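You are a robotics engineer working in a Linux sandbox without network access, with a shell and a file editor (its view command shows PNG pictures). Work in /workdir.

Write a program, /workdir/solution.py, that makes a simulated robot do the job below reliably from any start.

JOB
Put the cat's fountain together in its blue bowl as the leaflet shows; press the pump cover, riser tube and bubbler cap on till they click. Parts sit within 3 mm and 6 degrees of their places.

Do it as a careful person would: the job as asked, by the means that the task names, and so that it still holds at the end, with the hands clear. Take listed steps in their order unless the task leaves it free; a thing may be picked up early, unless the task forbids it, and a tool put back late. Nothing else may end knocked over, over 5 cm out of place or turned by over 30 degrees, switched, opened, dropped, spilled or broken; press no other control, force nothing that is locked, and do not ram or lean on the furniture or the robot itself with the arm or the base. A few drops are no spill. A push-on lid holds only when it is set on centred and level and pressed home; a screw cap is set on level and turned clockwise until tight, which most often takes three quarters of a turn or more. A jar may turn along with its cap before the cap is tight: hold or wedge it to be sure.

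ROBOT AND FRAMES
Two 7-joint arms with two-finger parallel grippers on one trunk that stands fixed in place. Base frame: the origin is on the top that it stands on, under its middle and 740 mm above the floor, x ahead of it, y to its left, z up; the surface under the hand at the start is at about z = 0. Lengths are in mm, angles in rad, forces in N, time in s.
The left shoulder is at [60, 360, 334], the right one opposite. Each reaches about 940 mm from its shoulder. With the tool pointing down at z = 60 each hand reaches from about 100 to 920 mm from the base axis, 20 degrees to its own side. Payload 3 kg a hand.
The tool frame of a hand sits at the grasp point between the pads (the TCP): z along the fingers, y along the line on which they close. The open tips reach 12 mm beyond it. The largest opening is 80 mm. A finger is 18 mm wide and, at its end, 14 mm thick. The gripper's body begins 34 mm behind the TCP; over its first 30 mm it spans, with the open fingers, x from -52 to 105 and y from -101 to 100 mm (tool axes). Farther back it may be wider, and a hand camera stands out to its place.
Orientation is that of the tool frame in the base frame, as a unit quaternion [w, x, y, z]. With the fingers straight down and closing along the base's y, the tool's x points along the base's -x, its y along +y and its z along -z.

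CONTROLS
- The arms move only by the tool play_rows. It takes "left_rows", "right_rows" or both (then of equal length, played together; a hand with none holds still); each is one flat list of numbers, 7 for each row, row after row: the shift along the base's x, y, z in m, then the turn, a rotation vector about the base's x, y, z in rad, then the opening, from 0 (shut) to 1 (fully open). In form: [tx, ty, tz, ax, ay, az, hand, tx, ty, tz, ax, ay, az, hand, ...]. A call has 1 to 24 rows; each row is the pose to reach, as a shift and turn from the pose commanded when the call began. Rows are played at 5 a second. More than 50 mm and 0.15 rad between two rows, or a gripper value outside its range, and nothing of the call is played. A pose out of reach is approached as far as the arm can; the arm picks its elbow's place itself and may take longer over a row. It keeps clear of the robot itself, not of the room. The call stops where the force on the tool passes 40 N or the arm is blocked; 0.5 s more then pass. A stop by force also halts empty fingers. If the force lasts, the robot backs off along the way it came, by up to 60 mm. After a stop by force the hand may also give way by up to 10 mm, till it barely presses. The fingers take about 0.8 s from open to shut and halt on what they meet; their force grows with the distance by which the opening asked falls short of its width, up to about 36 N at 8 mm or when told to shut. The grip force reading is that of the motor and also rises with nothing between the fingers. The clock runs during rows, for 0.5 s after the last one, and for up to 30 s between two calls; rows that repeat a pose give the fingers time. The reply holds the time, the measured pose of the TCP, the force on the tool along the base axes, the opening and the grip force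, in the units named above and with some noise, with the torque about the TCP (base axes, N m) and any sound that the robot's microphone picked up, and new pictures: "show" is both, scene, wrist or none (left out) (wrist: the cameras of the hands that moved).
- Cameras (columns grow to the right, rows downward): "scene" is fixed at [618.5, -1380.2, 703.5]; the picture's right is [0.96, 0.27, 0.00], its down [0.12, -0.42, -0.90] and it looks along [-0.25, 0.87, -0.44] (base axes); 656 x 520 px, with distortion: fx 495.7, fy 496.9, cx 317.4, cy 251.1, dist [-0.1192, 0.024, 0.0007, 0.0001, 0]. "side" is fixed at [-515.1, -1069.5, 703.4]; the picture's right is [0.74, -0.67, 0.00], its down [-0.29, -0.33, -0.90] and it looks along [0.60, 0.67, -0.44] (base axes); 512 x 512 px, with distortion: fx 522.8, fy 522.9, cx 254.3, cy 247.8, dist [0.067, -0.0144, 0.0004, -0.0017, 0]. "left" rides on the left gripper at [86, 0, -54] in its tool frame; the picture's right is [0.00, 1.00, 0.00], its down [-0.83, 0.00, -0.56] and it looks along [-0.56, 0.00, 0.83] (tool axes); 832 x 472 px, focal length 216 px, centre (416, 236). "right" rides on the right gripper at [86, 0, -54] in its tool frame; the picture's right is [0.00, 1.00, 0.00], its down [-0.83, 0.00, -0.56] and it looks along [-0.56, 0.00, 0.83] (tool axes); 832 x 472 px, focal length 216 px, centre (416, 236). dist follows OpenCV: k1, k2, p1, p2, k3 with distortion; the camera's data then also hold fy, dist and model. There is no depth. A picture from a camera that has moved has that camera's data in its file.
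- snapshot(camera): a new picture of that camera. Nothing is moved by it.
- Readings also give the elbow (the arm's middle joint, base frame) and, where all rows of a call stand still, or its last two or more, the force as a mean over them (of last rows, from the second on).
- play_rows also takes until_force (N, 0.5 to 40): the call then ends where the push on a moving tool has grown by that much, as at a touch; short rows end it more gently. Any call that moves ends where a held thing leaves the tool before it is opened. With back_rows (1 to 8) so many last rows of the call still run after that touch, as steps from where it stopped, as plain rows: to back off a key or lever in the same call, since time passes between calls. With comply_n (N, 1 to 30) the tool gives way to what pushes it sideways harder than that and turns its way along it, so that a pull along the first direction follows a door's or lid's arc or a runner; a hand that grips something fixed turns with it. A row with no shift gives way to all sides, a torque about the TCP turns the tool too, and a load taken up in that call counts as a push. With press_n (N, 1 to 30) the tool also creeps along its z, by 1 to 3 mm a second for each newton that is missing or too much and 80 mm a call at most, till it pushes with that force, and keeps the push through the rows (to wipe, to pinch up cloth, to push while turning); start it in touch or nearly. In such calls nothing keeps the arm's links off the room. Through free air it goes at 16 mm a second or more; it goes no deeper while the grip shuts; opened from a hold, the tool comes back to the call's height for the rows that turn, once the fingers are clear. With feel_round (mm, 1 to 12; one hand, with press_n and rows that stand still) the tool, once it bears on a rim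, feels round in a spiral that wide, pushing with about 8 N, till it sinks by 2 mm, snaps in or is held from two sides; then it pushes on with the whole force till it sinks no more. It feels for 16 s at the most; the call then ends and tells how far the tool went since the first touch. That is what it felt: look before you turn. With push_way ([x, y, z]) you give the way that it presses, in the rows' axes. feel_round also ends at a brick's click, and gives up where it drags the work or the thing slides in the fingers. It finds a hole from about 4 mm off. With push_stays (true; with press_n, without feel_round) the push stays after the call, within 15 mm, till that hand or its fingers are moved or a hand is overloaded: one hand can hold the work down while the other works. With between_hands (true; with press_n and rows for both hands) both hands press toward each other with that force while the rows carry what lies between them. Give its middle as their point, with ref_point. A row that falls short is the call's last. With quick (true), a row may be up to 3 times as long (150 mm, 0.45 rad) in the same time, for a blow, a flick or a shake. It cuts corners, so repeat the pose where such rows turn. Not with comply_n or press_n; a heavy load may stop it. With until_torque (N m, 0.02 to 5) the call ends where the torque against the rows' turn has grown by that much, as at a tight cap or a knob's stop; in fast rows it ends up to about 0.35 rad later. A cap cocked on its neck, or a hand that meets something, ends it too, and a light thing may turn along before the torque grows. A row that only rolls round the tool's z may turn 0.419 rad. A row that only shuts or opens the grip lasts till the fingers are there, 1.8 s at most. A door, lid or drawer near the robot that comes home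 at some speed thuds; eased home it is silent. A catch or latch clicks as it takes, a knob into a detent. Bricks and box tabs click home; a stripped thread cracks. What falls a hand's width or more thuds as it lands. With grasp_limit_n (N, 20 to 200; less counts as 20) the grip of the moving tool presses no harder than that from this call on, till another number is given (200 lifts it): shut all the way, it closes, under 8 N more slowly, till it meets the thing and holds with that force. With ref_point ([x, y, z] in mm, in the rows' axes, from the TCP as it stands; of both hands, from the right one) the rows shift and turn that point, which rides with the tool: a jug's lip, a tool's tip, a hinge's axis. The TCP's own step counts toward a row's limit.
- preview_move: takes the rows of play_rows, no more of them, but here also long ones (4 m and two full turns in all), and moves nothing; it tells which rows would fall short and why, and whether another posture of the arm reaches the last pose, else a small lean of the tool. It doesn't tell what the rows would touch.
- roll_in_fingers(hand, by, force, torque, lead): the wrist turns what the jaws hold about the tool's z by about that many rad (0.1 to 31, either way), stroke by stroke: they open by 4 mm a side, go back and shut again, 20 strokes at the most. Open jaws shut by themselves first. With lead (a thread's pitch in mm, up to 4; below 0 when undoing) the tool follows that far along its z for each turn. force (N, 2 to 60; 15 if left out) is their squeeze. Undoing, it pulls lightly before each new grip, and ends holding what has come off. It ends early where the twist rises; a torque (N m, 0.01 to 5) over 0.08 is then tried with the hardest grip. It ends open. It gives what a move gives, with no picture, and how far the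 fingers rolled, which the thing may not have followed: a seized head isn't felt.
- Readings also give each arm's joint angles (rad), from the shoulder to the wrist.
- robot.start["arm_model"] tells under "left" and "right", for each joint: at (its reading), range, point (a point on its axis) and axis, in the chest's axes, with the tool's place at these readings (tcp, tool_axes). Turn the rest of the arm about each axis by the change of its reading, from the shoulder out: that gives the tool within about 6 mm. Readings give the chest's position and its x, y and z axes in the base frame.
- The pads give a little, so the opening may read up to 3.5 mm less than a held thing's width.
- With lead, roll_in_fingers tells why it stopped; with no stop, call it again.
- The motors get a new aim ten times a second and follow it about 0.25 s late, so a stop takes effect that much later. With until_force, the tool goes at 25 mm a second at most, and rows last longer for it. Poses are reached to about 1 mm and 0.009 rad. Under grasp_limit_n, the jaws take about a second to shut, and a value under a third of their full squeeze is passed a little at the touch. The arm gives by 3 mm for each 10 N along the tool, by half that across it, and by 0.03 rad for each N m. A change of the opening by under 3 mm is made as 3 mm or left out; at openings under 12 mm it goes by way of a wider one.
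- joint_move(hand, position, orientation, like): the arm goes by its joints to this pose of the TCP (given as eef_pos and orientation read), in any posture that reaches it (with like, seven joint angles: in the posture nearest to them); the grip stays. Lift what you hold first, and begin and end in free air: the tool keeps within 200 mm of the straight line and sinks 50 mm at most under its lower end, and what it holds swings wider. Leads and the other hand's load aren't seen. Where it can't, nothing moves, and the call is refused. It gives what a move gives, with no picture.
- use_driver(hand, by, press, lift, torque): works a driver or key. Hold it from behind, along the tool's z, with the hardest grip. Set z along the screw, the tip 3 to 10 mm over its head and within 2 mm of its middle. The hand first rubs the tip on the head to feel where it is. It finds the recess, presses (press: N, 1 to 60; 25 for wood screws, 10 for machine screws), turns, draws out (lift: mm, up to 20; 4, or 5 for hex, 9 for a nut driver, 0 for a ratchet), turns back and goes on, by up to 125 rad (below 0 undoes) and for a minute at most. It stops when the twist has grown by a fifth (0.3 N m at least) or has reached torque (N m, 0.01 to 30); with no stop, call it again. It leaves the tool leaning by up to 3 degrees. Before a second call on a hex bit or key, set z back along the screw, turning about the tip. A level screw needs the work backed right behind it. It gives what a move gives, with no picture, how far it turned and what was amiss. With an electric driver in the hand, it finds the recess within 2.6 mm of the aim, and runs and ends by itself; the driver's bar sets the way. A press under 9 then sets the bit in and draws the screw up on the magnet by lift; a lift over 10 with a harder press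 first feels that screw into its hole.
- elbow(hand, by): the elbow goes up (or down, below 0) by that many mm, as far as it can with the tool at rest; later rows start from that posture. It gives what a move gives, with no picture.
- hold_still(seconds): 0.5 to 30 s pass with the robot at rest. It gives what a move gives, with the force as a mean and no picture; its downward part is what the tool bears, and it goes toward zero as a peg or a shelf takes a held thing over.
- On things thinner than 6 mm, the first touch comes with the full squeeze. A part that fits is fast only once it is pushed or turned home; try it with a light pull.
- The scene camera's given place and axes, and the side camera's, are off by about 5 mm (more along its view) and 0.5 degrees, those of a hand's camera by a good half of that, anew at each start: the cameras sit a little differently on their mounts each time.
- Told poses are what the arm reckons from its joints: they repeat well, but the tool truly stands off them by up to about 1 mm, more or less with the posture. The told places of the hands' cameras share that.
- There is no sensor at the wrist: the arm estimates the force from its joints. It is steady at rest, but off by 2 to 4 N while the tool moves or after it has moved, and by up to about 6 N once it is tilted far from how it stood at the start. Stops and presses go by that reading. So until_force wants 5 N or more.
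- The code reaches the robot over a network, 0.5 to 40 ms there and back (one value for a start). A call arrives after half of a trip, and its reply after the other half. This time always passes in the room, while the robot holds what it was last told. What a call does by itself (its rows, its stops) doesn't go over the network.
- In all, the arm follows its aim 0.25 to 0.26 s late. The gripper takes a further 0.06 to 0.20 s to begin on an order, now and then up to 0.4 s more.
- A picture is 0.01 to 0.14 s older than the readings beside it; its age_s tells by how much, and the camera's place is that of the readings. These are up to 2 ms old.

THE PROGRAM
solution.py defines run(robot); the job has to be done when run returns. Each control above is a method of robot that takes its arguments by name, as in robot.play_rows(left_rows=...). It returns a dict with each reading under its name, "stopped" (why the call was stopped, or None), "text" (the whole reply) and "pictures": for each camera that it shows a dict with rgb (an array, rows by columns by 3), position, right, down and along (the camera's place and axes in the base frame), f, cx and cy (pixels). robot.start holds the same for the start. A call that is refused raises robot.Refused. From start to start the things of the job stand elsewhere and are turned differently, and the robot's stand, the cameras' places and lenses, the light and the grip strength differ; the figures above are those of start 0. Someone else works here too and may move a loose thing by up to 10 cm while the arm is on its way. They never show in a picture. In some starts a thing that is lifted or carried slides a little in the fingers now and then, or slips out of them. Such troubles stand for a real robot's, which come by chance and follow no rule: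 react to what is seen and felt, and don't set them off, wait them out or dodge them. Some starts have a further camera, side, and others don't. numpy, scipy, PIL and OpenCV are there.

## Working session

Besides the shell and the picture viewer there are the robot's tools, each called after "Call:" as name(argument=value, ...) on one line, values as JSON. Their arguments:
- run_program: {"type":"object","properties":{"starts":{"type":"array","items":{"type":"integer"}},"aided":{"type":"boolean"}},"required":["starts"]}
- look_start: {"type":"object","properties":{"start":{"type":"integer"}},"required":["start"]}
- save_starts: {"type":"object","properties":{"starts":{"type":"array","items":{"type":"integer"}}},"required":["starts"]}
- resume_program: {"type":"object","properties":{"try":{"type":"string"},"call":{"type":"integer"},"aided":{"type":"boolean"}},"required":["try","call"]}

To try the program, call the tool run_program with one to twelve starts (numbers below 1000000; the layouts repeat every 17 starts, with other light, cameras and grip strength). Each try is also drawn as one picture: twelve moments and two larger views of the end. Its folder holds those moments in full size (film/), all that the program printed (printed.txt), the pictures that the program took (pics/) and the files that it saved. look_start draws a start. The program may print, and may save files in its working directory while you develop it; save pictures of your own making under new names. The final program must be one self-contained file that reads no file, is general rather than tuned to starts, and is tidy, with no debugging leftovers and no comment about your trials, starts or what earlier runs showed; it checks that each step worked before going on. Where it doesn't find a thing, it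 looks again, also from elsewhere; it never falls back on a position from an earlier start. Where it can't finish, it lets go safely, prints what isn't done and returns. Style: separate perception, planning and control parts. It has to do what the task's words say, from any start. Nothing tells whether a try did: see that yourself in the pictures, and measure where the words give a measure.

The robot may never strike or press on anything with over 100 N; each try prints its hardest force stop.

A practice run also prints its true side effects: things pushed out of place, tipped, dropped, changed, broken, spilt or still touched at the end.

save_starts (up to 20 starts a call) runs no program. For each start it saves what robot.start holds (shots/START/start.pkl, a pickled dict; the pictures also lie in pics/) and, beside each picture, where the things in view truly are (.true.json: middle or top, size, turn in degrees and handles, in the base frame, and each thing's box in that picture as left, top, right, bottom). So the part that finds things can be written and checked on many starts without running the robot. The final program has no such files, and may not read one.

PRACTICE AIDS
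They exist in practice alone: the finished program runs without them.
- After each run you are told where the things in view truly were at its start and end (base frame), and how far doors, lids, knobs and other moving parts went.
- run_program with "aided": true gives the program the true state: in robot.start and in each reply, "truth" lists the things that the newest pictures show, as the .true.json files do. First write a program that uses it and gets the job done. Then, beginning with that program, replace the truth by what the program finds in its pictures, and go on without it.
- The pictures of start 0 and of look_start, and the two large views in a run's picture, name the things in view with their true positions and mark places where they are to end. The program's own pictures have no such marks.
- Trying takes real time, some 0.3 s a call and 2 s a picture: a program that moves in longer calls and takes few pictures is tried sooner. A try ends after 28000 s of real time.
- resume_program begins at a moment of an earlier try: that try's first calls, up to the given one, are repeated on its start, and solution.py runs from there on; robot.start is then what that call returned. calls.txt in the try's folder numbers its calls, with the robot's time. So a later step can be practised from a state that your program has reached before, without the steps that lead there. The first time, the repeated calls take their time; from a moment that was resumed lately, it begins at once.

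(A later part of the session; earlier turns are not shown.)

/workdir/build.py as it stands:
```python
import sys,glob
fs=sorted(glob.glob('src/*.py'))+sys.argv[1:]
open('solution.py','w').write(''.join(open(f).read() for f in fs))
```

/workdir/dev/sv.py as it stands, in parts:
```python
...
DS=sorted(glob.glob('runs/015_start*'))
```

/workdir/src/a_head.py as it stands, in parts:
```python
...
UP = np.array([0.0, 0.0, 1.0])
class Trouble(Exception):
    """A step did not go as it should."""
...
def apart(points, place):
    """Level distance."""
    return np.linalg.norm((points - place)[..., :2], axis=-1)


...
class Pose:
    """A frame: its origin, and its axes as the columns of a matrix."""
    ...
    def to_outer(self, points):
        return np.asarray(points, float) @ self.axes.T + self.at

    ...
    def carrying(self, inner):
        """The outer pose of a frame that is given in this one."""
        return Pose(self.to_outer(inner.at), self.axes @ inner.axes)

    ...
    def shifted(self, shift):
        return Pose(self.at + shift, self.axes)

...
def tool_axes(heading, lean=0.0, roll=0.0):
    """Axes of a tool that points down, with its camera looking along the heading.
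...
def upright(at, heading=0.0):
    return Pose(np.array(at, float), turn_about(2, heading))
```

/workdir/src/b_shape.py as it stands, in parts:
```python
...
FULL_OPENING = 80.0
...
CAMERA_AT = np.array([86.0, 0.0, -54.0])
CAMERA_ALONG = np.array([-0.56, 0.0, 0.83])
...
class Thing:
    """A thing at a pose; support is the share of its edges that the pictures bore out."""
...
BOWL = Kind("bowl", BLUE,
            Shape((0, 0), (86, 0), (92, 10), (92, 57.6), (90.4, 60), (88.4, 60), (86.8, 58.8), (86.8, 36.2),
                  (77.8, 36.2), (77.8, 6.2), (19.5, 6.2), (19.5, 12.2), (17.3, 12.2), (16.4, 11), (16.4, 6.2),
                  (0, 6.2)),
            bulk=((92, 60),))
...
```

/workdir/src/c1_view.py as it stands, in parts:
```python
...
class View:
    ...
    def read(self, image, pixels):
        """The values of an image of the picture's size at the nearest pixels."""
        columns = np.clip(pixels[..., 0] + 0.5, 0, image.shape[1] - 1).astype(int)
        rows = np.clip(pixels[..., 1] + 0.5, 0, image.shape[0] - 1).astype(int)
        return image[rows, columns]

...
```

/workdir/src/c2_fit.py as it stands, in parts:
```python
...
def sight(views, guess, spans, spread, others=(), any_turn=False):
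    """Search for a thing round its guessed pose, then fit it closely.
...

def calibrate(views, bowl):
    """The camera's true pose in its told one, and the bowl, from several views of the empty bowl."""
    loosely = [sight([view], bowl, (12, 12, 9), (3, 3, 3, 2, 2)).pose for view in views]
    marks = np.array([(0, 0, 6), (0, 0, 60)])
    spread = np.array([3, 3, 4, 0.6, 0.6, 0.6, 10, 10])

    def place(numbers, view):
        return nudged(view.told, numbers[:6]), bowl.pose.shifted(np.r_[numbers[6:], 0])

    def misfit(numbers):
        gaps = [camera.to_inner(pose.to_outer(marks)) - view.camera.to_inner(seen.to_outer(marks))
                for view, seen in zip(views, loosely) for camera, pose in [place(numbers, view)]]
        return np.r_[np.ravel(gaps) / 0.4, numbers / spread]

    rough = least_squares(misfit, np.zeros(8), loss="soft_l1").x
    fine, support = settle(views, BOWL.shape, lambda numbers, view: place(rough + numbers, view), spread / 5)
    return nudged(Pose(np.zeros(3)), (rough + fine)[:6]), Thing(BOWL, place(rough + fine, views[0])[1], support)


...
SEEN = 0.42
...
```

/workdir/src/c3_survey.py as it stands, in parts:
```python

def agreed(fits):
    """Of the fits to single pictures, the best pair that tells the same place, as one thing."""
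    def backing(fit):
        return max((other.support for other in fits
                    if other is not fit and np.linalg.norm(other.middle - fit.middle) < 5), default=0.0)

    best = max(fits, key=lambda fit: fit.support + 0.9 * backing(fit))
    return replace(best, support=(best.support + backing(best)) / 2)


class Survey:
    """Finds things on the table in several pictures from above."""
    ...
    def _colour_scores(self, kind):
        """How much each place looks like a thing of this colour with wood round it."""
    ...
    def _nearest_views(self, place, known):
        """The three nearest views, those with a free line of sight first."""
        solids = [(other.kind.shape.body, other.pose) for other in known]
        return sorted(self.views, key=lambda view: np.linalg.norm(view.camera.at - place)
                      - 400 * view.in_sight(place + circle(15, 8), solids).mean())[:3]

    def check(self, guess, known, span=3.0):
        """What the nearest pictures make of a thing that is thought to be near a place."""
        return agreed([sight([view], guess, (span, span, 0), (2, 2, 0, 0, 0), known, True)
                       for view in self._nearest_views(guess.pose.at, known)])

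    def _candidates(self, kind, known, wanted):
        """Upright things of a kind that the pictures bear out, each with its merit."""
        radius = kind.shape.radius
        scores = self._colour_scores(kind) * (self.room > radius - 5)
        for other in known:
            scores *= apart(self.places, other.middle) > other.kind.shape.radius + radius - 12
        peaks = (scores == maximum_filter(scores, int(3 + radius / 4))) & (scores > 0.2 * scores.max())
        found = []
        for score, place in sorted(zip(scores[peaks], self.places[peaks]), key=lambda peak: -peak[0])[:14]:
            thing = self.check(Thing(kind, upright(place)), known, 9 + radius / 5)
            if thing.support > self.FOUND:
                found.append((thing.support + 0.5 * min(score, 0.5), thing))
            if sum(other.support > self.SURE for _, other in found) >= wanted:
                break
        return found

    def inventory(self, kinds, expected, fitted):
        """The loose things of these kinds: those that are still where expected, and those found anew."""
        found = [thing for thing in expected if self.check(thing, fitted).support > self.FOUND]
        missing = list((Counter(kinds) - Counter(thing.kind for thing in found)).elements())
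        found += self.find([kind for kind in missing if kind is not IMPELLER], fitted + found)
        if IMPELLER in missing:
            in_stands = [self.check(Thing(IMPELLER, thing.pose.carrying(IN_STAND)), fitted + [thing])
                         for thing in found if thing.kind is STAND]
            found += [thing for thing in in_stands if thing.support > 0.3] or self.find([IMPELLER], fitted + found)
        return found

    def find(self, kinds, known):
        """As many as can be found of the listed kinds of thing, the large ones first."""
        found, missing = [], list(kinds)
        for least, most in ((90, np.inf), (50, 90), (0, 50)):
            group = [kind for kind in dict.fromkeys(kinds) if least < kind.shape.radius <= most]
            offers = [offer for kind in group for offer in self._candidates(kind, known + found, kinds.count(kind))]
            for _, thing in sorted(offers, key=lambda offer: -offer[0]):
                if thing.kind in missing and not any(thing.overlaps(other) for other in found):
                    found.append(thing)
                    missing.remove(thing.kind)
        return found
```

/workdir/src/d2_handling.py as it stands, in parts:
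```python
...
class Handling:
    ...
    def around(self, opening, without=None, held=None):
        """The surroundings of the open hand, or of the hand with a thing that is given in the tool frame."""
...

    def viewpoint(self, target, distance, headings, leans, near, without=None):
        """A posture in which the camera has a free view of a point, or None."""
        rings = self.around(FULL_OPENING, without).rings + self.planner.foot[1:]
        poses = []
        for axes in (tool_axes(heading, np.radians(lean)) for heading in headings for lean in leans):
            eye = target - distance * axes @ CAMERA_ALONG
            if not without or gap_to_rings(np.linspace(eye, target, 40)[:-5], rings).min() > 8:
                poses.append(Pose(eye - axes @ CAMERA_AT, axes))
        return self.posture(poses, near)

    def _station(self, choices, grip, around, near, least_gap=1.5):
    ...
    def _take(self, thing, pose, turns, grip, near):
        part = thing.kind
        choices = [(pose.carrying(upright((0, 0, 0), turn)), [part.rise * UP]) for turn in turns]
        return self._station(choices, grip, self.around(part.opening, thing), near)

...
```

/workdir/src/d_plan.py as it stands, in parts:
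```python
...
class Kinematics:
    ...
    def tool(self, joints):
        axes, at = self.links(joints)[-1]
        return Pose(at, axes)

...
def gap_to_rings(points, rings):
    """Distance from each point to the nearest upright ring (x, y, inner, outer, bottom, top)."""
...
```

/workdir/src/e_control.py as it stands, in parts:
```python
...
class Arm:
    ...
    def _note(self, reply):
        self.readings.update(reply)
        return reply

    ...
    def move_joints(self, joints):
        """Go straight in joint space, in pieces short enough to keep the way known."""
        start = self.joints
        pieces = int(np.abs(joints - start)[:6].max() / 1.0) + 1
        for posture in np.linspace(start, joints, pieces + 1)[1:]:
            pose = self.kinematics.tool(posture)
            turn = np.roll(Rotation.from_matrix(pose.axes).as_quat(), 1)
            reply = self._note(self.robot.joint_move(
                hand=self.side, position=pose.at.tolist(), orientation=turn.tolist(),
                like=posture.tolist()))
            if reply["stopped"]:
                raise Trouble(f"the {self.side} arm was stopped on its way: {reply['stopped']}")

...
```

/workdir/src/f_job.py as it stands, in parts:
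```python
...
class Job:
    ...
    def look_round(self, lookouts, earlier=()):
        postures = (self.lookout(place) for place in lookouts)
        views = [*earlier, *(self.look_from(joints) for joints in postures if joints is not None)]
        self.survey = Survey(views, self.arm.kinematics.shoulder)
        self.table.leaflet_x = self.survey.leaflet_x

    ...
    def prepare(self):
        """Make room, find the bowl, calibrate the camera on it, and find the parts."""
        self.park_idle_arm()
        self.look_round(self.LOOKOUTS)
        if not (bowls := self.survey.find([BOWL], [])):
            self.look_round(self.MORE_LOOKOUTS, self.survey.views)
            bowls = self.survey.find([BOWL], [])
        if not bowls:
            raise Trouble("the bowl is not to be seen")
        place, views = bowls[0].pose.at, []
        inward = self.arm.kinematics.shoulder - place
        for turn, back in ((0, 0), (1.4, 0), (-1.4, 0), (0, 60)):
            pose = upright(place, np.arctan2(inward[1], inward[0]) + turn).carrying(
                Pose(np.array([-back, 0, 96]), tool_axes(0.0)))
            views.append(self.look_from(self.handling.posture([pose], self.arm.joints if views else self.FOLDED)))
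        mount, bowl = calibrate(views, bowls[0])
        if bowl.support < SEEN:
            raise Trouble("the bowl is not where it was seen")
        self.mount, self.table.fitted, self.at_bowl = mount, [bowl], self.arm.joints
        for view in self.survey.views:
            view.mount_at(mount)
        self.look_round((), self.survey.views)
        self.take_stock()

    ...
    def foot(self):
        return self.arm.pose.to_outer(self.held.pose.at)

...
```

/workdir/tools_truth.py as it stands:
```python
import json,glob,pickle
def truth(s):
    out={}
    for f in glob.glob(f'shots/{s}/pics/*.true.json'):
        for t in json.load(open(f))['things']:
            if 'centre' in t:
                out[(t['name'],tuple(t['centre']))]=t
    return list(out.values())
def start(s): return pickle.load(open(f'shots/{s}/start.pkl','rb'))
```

```bash
cd /workdir && python3 - <<'EOF'
import re
def sub(f, a, b):
    s = open(f).read(); assert s.count(a) == 1, (f, a, s.count(a)); open(f, 'w').write(s.replace(a, b))

# 1 bowl finder
sub('src/c3_survey.py', '''    def _candidates(self, kind, known, wanted):
        """Upright things of a kind that the pictures bear out, each with its merit."""
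        radius = kind.shape.radius
        scores = self._colour_scores(kind) * (self.room > radius - 5)
        for other in known:
            scores *= apart(self.places, other.middle) > other.kind.shape.radius + radius - 12
        peaks = (scores == maximum_filter(scores, int(3 + radius / 4))) & (scores > 0.2 * scores.max())
        found = []
        for score, place in sorted(zip(scores[peaks], self.places[peaks]), key=lambda peak: -peak[0])[:14]:
            thing = self.check(Thing(kind, upright(place)), known, 9 + radius / 5)
''', '''    def _peaks(self, kind, known):
        """The free places that have most of a kind's colour: (score, place), the best first."""
        radius = kind.shape.radius
        scores = self._colour_scores(kind) * (self.room > radius - 5)
        for other in known:
            scores *= apart(self.places, other.middle) > other.kind.shape.radius + radius - 12
        peaks = (scores == maximum_filter(scores, int(3 + radius / 4))) & (scores > 0.2 * scores.max())
        return sorted(zip(scores[peaks], self.places[peaks]), key=lambda peak: -peak[0])[:14]

    def find_bowl(self):
        """The bowl or None, as well as a camera that is not yet calibrated tells."""
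        for _, place in self._peaks(BOWL, [])[:3]:
            seen = agreed([sight([view], Thing(BOWL, upright(place)), (24, 24, 9), (3, 3, 3, 2, 2))
                           for view in self._nearest_views(place, [])], 14)
            if seen.support > SEEN:
                return Thing(BOWL, upright(seen.pose.at * (1, 1, 0)), seen.support)
        return None

    def _candidates(self, kind, known, wanted):
        """Upright things of a kind that the pictures bear out, each with its merit."""
        found = []
        for score, place in self._peaks(kind, known):
            thing = self.check(Thing(kind, upright(place)), known, 9 + kind.shape.radius / 5)
''')
sub('src/c3_survey.py', 'def agreed(fits):', 'def agreed(fits, within=5):')
sub('src/c3_survey.py', 'fit.middle) < 5)', 'fit.middle) < within)')
sub('src/c3_survey.py', '((90, np.inf), (50, 90), (0, 50))', '((50, np.inf), (0, 50))')
sub('src/c3_survey.py', 'if thing.support > 0.3] or', 'if thing.support > 0.58] or')
sub('src/f_job.py', '''        if not (bowls := self.survey.find([BOWL], [])):
            self.look_round(self.MORE_LOOKOUTS, self.survey.views)
            bowls = self.survey.find([BOWL], [])
        if not bowls:
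            raise Trouble("the bowl is not to be seen")
        place, views = bowls[0].pose.at, []
''', '''        if not (bowl := self.survey.find_bowl()):
            self.look_round(self.MORE_LOOKOUTS, self.survey.views)
            bowl = self.survey.find_bowl()
        if not bowl:
            raise Trouble("the bowl is not to be seen")
        place, views = bowl.pose.at, []
''')
sub('src/f_job.py', 'calibrate(views, bowls[0])', 'calibrate(views, bowl)')

# 2 halve refused pieces
sub('src/e_control.py', '''        """Go straight in joint space, in pieces short enough to keep the way known."""
        start = self.joints
        pieces = int(np.abs(joints - start)[:6].max() / 1.0) + 1
        for posture in np.linspace(start, joints, pieces + 1)[1:]:
            pose = self.kinematics.tool(posture)
            turn = np.roll(Rotation.from_matrix(pose.axes).as_quat(), 1)
            reply = self._note(self.robot.joint_move(
                hand=self.side, position=pose.at.tolist(), orientation=turn.tolist(),
                like=posture.tolist()))
            if reply["stopped"]:
''', '''        """Go straight in joint space, in pieces short enough to keep the way known and to be accepted."""
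        start = self.joints
        goals = list(np.linspace(joints, start, int(np.abs(joints - start)[:6].max() / 1.0) + 1, endpoint=False))
        while goals:
            pose = self.kinematics.tool(goals[-1])
            turn = np.roll(Rotation.from_matrix(pose.axes).as_quat(), 1)
            try:
                reply = self._note(self.robot.joint_move(
                    hand=self.side, position=pose.at.tolist(), orientation=turn.tolist(), like=goals[-1].tolist()))
            except self.robot.Refused:
                if np.abs(goals[-1] - start).max() < 0.15:
                    raise
                goals.append((goals[-1] + start) / 2)
                continue
            start = goals.pop()
            if reply["stopped"]:
''')

# 3 line of sight
sub('src/d2_handling.py', '''    def viewpoint(self, target, distance, headings, leans, near, without=None):
        """A posture in which the camera has a free view of a point, or None."""
        rings = self.around(FULL_OPENING, without).rings + self.planner.foot[1:]
        poses = []
        for axes in (tool_axes(heading, np.radians(lean)) for heading in headings for lean in leans):
            eye = target - distance * axes @ CAMERA_ALONG
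            if not without or gap_to_rings(np.linspace(eye, target, 40)[:-5], rings).min() > 8:
                poses.append(Pose(eye - axes @ CAMERA_AT, axes))
        return self.posture(poses, near)
''', '''    def shows(self, tool, target, thing):
        """Whether nothing but a thing itself stands between the camera and a point of it."""
        rings = self.around(FULL_OPENING, thing).rings + self.planner.foot[1:]
        ray = np.linspace(tool.to_outer(CAMERA_AT), target, 40)
        return gap_to_rings(ray[np.linalg.norm(ray - target, axis=1) > 24], rings).min() > 6

    def viewpoint(self, target, distance, headings, leans, near, thing=None):
        """A posture in which the camera looks at a point, with a free view if it is one of a thing; or None."""
        turns = [tool_axes(heading, np.radians(lean)) for heading in headings for lean in leans]
        poses = [Pose(target - axes @ (CAMERA_AT + distance * CAMERA_ALONG), axes) for axes in turns]
        return self.posture([pose for pose in poses if not thing or self.shows(pose, target, thing)], near)
''')
sub('src/d2_handling.py', '''        choices = [(pose.carrying(upright((0, 0, 0), turn)), [part.rise * UP]) for turn in turns]
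        return''', '''        frames = [pose.carrying(upright((0, 0, 0), turn)) for turn in turns]
        choices = [(frame, [part.rise * UP]) for frame in frames
                   if self.shows(frame.shifted(part.rise * UP).carrying(grip), pose.to_outer(part.tips * UP), thing)]
        return''')
EOF
cat dev/p1.py; cat dev/d1.py
```

```text
exec(open('dev/core.py').read())
from tools_truth import *
PN={p.name:p for p in STEPS}
def world(s):
    st=start(s);K=Kinematics(st['arm_model']['right'],st['chest position']);KL=Kinematics(st['arm_model']['left'],st['chest position'])
    T=[t for t in truth(s) if 'size' in t];U=[]
    for t in T:
        if not any(u['name']==t['name'] and np.linalg.norm(np.subtract(u['centre'],t['centre']))<9 for u in U): U.append(t)
    at=lambda t:np.r_[t['centre'][:2],t['foot_top_z'][0]];g=lambda n:[t for t in U if t['name']==n][0]
    tb=Table(505,[Thing(BOWL,upright(at(g('fountain bowl'))))],[Thing(STAND,upright(at(g('impeller'))*[1,1,0]))]+[Thing(PN[t['name']],upright(at(t),np.radians(-65))) for t in U if t['name'] in PN])
    P=Planner(K);return tb,P,Handling(P,tb,arm_balls(KL,np.array([0,0,0,2,0,1,0.]))),K
def lean_of(g): return np.degrees(np.arctan2(g.axes[0,2],-g.axes[2,2]))
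if __name__=='__main__':
  for s in map(int,sys.argv[1:]):
    tb,P,H,K=world(s);near=np.array([0,0,0,2.8,2.7,-.3,0]);out=[];t0=time.time()
    for p in STEPS:
        th=[t for t in tb.loose if t.kind is p]
        if not th: out.append(p.name+' ABSENT');tb.fitted.append(Thing(p,tb.seat_of(p)));continue
        th=th[0];tr=H.fitting(th,near);n=p.name.split()[-1][:4]
        if not tr:
            t1=time.time();d=H.staging(th,near,lambda *a:True)
            if not d: out.append(n+' R%d NO-DRAW'%apart(th.pose.at,np.array([65.5,-353.8,0])))
            else:
                tool=d.take.frame.carrying(d.grip);vp=H.viewpoint(th.middle,190,H.TURNS,(-34,-24,-14,-4),near,th)
                out.append(n+' stage l%d roll%d back%.0f gaps%s d%d %.0fs %s'%(round(lean_of(d.grip)),tilt(d.take.frame),abs(d.grip.at[0]),np.round(np.ravel(P.hand_gaps([tool],H.around(p.opening,th))),1),apart(d.put.frame.at,th.pose.at),time.time()-t1,'NOVIEW' if vp is None else ''));tb.loose.remove(th);th=Thing(p,d.put.frame);tb.loose.append(th)
                tr=H.fitting(th,near)
                if not tr: out.append('NOFIT')
        if tr:
            near=tr.put.joints
            if round(lean_of(tr.grip))!=p.leans[0]: out.append(n+' l%d'%round(lean_of(tr.grip)))
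        seat=tb.seat_of(p);tb.loose.remove(th);tb.fitted.append(Thing(p,seat))
    print(s,round(time.time()-t0),out,flush=True)
exec(open('dev/sv.py').read())
for d in (sys.argv[1:] or DS):
    V,at=load(d);t=time.time();S=Survey(V,np.array([60,-360,0]))
    tr=lambda k:[a for n,a in at.items() if n==k.name or (k is BOWL and 'bowl' in n) or (k is CARTRIDGE and n in('c1','c2'))]
    F=S.find([BOWL]+[STAND if p is IMPELLER else p for p in STEPS],[])
    print(d[-3:],round(time.time()-t,1),len(F),'leaflet',round(S.leaflet_x),'err',max(min(apart(f.pose.at,a) for a in tr(f.kind)) for f in F).round(1),'min sup',min((round(f.support,2),f.kind.name) for f in F))
```

```bash
cd /workdir && grep -n "def find_bowl\|def shows\|goals.append" src/*.py; cat dev/core.py dev/sv.py
```

```text
src/c3_survey.py:77:    def find_bowl(self):
src/d2_handling.py:92:    def shows(self, tool, target, thing):
src/e_control.py:79:                goals.append((goals[-1] + start) / 2)
import glob,pickle,time,sys
sys.path.insert(0,"/workdir")
for _f in sorted(glob.glob('/workdir/src/*.py')): exec(compile(open(_f).read(),_f,'exec'))
np.set_printoptions(precision=2,suppress=True,linewidth=170)
def mountp(m): return Pose(np.array(m[:3],float),Rotation.from_rotvec(np.array(m[3:6])/100).as_matrix())
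def m6(p): return np.r_[p.at,100*Rotation.from_matrix(p.axes).as_rotvec()]
def view(f,mount=None):
    f=f[:-4];d=pickle.load(open(f+'.pkl','rb'));c=d['cam'];c['rgb']=cv2.imread(f+'.png')[:,:,::-1].copy();h=d.get('hand','right')
    v=View(c,Pose(np.array(d[h+'_eef_pos']),Rotation.from_quat(np.roll(d[h+'_orientation'],-1)).as_matrix()),d[h+'_grip_width'],mount or d.get('mount') and mountp(d['mount']) or Pose(np.zeros(3)));v.d=d;v.name=f;return v
def zoom(v,target,span,draws=(),n=380,gam=1):
    a=np.asarray(target,float)-v.camera.at;D=np.linalg.norm(a);a/=D
    r=unit(np.cross(a,[0,0,1.]));cam=Pose(v.camera.at,np.c_[r,np.cross(a,r),a]);f=n*D/span
    x,y=np.meshgrid(np.arange(n)-n/2+.5,np.arange(n)-n/2+.5)
    im=sample(v.rgb,v.project(cam.to_outer(np.stack([x,y,0*x+f],-1))));im=(255*(np.clip(im,0,255)/255.)**gam).astype(np.uint8)
    for k,(sh,p) in enumerate(draws):
        P=cam.to_inner(p.to_outer(v.edges_of(sh,p,[d for j,d in enumerate(draws) if j!=k],spacing=span/50*v.focal/D)[0]))
        for u in P[:,:2]/P[:,2:]*f+n/2-.5: cv2.circle(im,tuple(np.int32(np.round(u))),1,[(255,0,0),(0,255,0),(255,255,0),(0,255,255),(255,0,255)][k%5],-1)
    return im
def put(ims,k,out='/workdir/pics/a.png'):
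    ims=[np.uint8(np.clip(i,0,255)) for i in ims]
    while len(ims)%k: ims.append(np.zeros_like(ims[0]))
    cv2.imwrite(out,np.vstack([np.hstack(ims[i:i+k]) for i in range(0,len(ims),k)])[:,:,::-1])
def tilt(p): return np.degrees(np.arccos(np.clip(p.axes[2,2],-1,1)))
exec(open('dev/core.py').read())
PN={p.name:p for p in STEPS};PN['c1']=PN['c2']=CARTRIDGE
def load(d,pat='survey'):
    m,b,T=pickle.load(open(d+'/state.pkl','rb'));V=[view(f,mountp(m)) for f in sorted(glob.glob(f'{d}/s*{pat}.png'))]
    at={n:np.r_[t['centre'][:2],t['foot_top_z'][0]] for n,t in T.items()}
    return V,at
DS=sorted(glob.glob('runs/015_start*'))
```

```bash
cd /workdir && cat > dev/d2.py <<'EOF'
exec(open('dev/sv.py').read())
for d in DS+['runs/016_start0']:
    fs=sorted(glob.glob(d+'/s*survey.png')) or sorted(glob.glob(d+'/s*look_from*.png'))[:5]
    V=[view(f,Pose(np.zeros(3))) for f in fs];t=time.time()
    b=Survey(V,np.array([60,-360,0])).find_bowl()
    tr=[x for v in V for x in v.d['truth'] or [] if 'bowl' in x['name'] and 'size' in x]
    print(d,b and (b.pose.at,round(b.support,2)),tr and tr[0]['centre'],round(time.time()-t,1))
EOF
(python3 dev/d2.py > /tmp/d2.txt 2>&1 &) ; timeout 560 python3 dev/p1.py 0 1 2 3 4 5 6 7 8 | cut -c1-300; cat /tmp/d2.txt
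```

```text
0 5 ['impe l15']
1 14 ['moto stage l37 roll0 back2 gaps[0.5 0.9] d100 3s ', 'impe stage l41 roll0 back0 gaps[7.8 2.4] d45 5s ']
2 9 ['moto stage l14 roll0 back2 gaps[11.6  1.4] d25 4s ', 'impe l15']
3 13 ['moto stage l36 roll8 back5 gaps[4.  0.9] d70 4s ', 'impe stage l-51 roll0 back0 gaps[14.7  5.8] d45 4s ']
4 9 ['impe stage l39 roll8 back2 gaps[7.2 0.8] d70 4s ']
5 8 ['moto stage l20 roll0 back0 gaps[11.9  0.8] d70 4s ']
6 4 []
7 12 ['moto stage l10 roll0 back3 gaps[13.3  1. ] d25 4s ', 'impe stage l18 roll0 back2 gaps[7.4 0.8] d45 4s ']
8 8 ['moto stage l19 roll0 back2 gaps[7.9 1.5] d45 4s ']
runs/015_start102 (array([ 294.27, -345.81,    0.  ]), 0.68) [295.0, -346.0, 30.0] 0.9
runs/015_start104 (array([ 313.93, -397.45,   -0.  ]), 0.63) [315.0, -393.0, 30.0] 0.8
runs/015_start106 (array([ 306.73, -347.59,   -0.  ]), 0.62) [310.0, -350.0, 30.0] 0.8
runs/015_start110 (array([ 312.42, -450.64,    0.  ]), 0.72) [310.0, -450.0, 30.0] 0.8
runs/015_start111 (array([ 311.27, -348.74,    0.  ]), 0.66) [310.0, -350.0, 30.0] 0.8
runs/015_start113 (array([ 336.56, -396.35,   -0.  ]), 0.66) [334.0, -395.0, 30.0] 0.8
runs/015_start114 (array([ 314.06, -345.51,    0.  ]), 0.68) [312.0, -346.0, 30.0] 0.8
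runs/015_start118 (array([ 306.93, -351.32,   -0.  ]), 0.58) [310.0, -350.0, 30.0] 0.8
runs/016_start0 (array([ 295.66, -346.7 ,    0.  ]), 0.65) [295.0, -346.0, 30.0] 0.7
```

```bash
cd /workdir && python3 build.py dev/rec.py dev/main.py
```

```text
(no output)
```

Call:
run_program(starts=[0,6,3], aided=true)

```text
start 0: the program ran to its end; ended at 388 s after 282 calls; force stops 0; side effects: none; picture: runs/019_start0/film.png
truly, at the start (base frame, mm): fountain bowl middle [295.0, -346.0, 30.0], turned -91.0 degrees; pump motor middle [240.0, -209.0, 11.0], turned -78.0 degrees; impeller middle [137.0, -472.0, 18.0], turned -126.0 degrees; foam sleeve middle [225.0, -563.0, 13.0], turned -90.0 degrees; filter holder middle [375.0, -560.0, 11.0], turned -65.0 degrees; charcoal cartridge middle [109.0, -635.0, 8.0], turned -129.0 degrees; charcoal cartridge middle [209.0, -671.0, 8.0], turned -80.0 degrees; drinking disc middle [393.0, -149.0, 11.0], turned -91.0 degrees; spout cup middle [235.0, -74.0, 14.0], turned -115.0 degrees; pump cover middle [119.0, -163.0, 15.0], turned -65.0 degrees; riser tube middle [167.0, -575.0, 35.0], turned -64.0 degrees; bubbler cap middle [191.0, -785.0, 8.0], turned -108.0 degrees; fountain leaflet middle [605.0, -379.0, 133.0], turned -90.0 degrees; white clothespin middle [235.0, 15.0, 8.0], turned 14.0 degrees; yellow t-shirt middle [416.0, 261.0, 2.0], its own corners (two of the hem, then the upper outer ends) [[166.0, 398.0, 2.0], [207.0, 67.0, 2.0], [561.0, 24.0, 3.0], [499.0, 525.0, 3.0]], the middle of its top edge [617.0, 285.0, 2.0], 100% lying open
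truly, at the end (base frame, mm): fountain bowl middle [295.0, -346.0, 30.0], turned -91.0 degrees; impeller middle [295.0, -345.0, 25.0], turned 38.0 degrees; foam sleeve middle [294.0, -346.0, 19.0], turned 11.0 degrees; filter holder middle [294.0, -346.0, 47.0], turned -90.0 degrees; charcoal cartridge middle [293.0, -401.0, 47.0], turned -10.0 degrees; charcoal cartridge middle [294.0, -291.0, 47.0], turned -74.0 degrees; drinking disc middle [295.0, -345.0, 65.0], turned -91.0 degrees; pump cover middle [295.0, -345.0, 39.0], turned -81.0 degrees; riser tube middle [295.0, -345.0, 78.0], turned 11.0 degrees; bubbler cap middle [191.0, -785.0, 8.0], turned -108.0 degrees; yellow t-shirt middle [416.0, 261.0, 2.0], its own corners (two of the hem, then the upper outer ends) [[166.0, 398.0, 2.0], [207.0, 67.0, 2.0], [561.0, 24.0, 3.0], [499.0, 525.0, 3.0]], the middle of its top edge [617.0, 285.0, 2.0], 100% lying open; impeller stand middle [137.0, -472.0, 6.0], turned -126.0 degrees; white clothespin middle [235.0, 15.0, 8.0], turned 14.0 degrees; fountain leaflet middle [605.0, -379.0, 133.0], turned -90.0 degrees; folded blue t-shirt middle [448.0, 672.0, 31.0], turned -89.0 degrees; folded green t-shirt middle [446.0, 675.0, 10.0], turned -91.0 degrees
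drinking disc: it does not sit in its place
drinking disc: no posture of the arm suits
drinking disc: no posture of the arm suits
drinking disc: no posture of the arm suits
drinking disc: no posture of the arm suits
drinking disc: no posture of the arm suits
drinking disc: no posture of the arm suits
Not done: drinking disc, spout cup, bubbler cap
real 430 s, robot 388 s

start 6: the program ran to its end; ended at 290 s after 202 calls; force stops 0; side effects: wj plate is still touched; picture: runs/019_start6/film.png
truly, at the start (base frame, mm): fountain bowl middle [311.0, -349.0, 30.0], turned -90.0 degrees; pump motor middle [268.0, -153.0, 11.0], turned -87.0 degrees; impeller middle [167.0, -494.0, 18.0], turned -110.0 degrees; foam sleeve middle [213.0, -579.0, 13.0], turned -87.0 degrees; filter holder middle [375.0, -560.0, 11.0], turned -65.0 degrees; charcoal cartridge middle [129.0, -559.0, 8.0], turned -75.0 degrees; charcoal cartridge middle [177.0, -726.0, 8.0], turned -99.0 degrees; drinking disc middle [394.0, -135.0, 11.0], turned -94.0 degrees; spout cup middle [141.0, -66.0, 14.0], turned -77.0 degrees; pump cover middle [151.0, -191.0, 15.0], turned -125.0 degrees; riser tube middle [402.0, -712.0, 35.0], turned -120.0 degrees; bubbler cap middle [205.0, -779.0, 8.0], turned -102.0 degrees; fountain leaflet middle [607.0, -278.0, 133.0], turned -90.0 degrees; impeller stand middle [167.0, -494.0, 6.0], turned -110.0 degrees
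truly, at the end (base frame, mm): fountain bowl middle [311.0, -349.0, 30.0], turned -90.0 degrees; pump motor middle [311.0, -348.0, 17.0], turned -117.0 degrees; impeller middle [311.0, -349.0, 25.0], turned -3.0 degrees; foam sleeve middle [311.0, -348.0, 19.0], turned -26.0 degrees; filter holder middle [310.0, -349.0, 47.0], turned -89.0 degrees; charcoal cartridge middle [308.0, -294.0, 47.0], turned 36.0 degrees; charcoal cartridge middle [310.0, -404.0, 47.0], turned 11.0 degrees; drinking disc middle [389.0, -270.0, 203.0], turned -80.0 degrees; spout cup middle [141.0, -66.0, 14.0], turned -77.0 degrees; pump cover middle [311.0, -348.0, 39.0], turned -155.0 degrees; riser tube middle [311.0, -348.0, 78.0], turned 135.0 degrees; bubbler cap middle [205.0, -779.0, 8.0], turned -102.0 degrees; fountain leaflet middle [607.0, -278.0, 133.0], turned -90.0 degrees; yellow t-shirt middle [416.0, 261.0, 2.0], its own corners (two of the hem, then the upper outer ends) [[166.0, 398.0, 2.0], [207.0, 67.0, 2.0], [561.0, 24.0, 3.0], [499.0, 525.0, 3.0]], the middle of its top edge [617.0, 285.0, 2.0], 100% lying open; impeller stand middle [166.0, -494.0, 6.0], turned -110.0 degrees; white clothespin middle [235.0, 15.0, 8.0], turned 14.0 degrees
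drinking disc: the bowl is not where it was seen
drinking disc: there is no room to set it down
drinking disc: there is no room to set it down
drinking disc: there is no room to set it down
drinking disc: there is no room to set it down
drinking disc: there is no room to set it down
drinking disc: there is no room to set it down
Not done: drinking disc, spout cup, bubbler cap
Could not withdraw: there is no room to set it down
real 305 s, robot 290 s

start 3: the program ran to its end; ended at 248 s after 158 calls; force stops 0; side effects: none; picture: runs/019_start3/film.png
truly, at the start (base frame, mm): fountain bowl middle [283.0, -348.0, 30.0], turned -91.0 degrees; pump motor middle [142.0, -267.0, 11.0], turned -112.0 degrees; impeller middle [147.0, -453.0, 18.0], turned -83.0 degrees; foam sleeve middle [225.0, -563.0, 13.0], turned -90.0 degrees; filter holder middle [375.0, -560.0, 11.0], turned -65.0 degrees; charcoal cartridge middle [154.0, -559.0, 8.0], turned -70.0 degrees; charcoal cartridge middle [204.0, -673.0, 8.0], turned -73.0 degrees; drinking disc middle [397.0, -120.0, 11.0], turned -97.0 degrees; spout cup middle [138.0, -138.0, 14.0], turned -116.0 degrees; pump cover middle [265.0, -123.0, 15.0], turned -103.0 degrees; riser tube middle [330.0, -722.0, 35.0], turned -93.0 degrees; bubbler cap middle [217.0, -738.0, 8.0], turned -74.0 degrees; white clothespin middle [235.0, 15.0, 8.0], turned 14.0 degrees
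truly, at the end (base frame, mm): fountain bowl middle [283.0, -348.0, 30.0], turned -91.0 degrees; pump motor middle [142.0, -267.0, 11.0], turned -112.0 degrees; impeller middle [147.0, -453.0, 18.0], turned -83.0 degrees; foam sleeve middle [225.0, -563.0, 13.0], turned -90.0 degrees; filter holder middle [375.0, -560.0, 11.0], turned -65.0 degrees; charcoal cartridge middle [154.0, -559.0, 8.0], turned -70.0 degrees; charcoal cartridge middle [204.0, -673.0, 8.0], turned -73.0 degrees; drinking disc middle [397.0, -120.0, 11.0], turned -97.0 degrees; spout cup middle [138.0, -138.0, 14.0], turned -116.0 degrees; pump cover middle [265.0, -123.0, 15.0], turned -103.0 degrees; riser tube middle [330.0, -722.0, 35.0], turned -93.0 degrees; bubbler cap middle [217.0, -738.0, 8.0], turned -74.0 degrees; yellow t-shirt middle [416.0, 261.0, 2.0], its own corners (two of the hem, then the upper outer ends) [[166.0, 398.0, 2.0], [207.0, 67.0, 2.0], [561.0, 24.0, 3.0], [499.0, 525.0, 3.0]], the middle of its top edge [617.0, 285.0, 2.0], 100% lying open; impeller stand middle [147.0, -453.0, 6.0], turned -83.0 degrees; fountain leaflet middle [603.0, -408.0, 133.0], turned -90.0 degrees; white clothespin middle [235.0, 15.0, 8.0], turned 14.0 degrees
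pump motor: something is in the fingers' way
pump motor: something is in the fingers' way
pump motor: something is in the fingers' way
pump motor: something is in the fingers' way
pump motor: something is in the fingers' way
pump motor: something is in the fingers' way
pump motor: something is in the fingers' way
Not done: pump motor, impeller, pump cover, foam sleeve, riser tube, filter holder, charcoal cartridge, charcoal cartridge, drinking disc, spout cup, bubbler cap
real 231 s, robot 248 s
```

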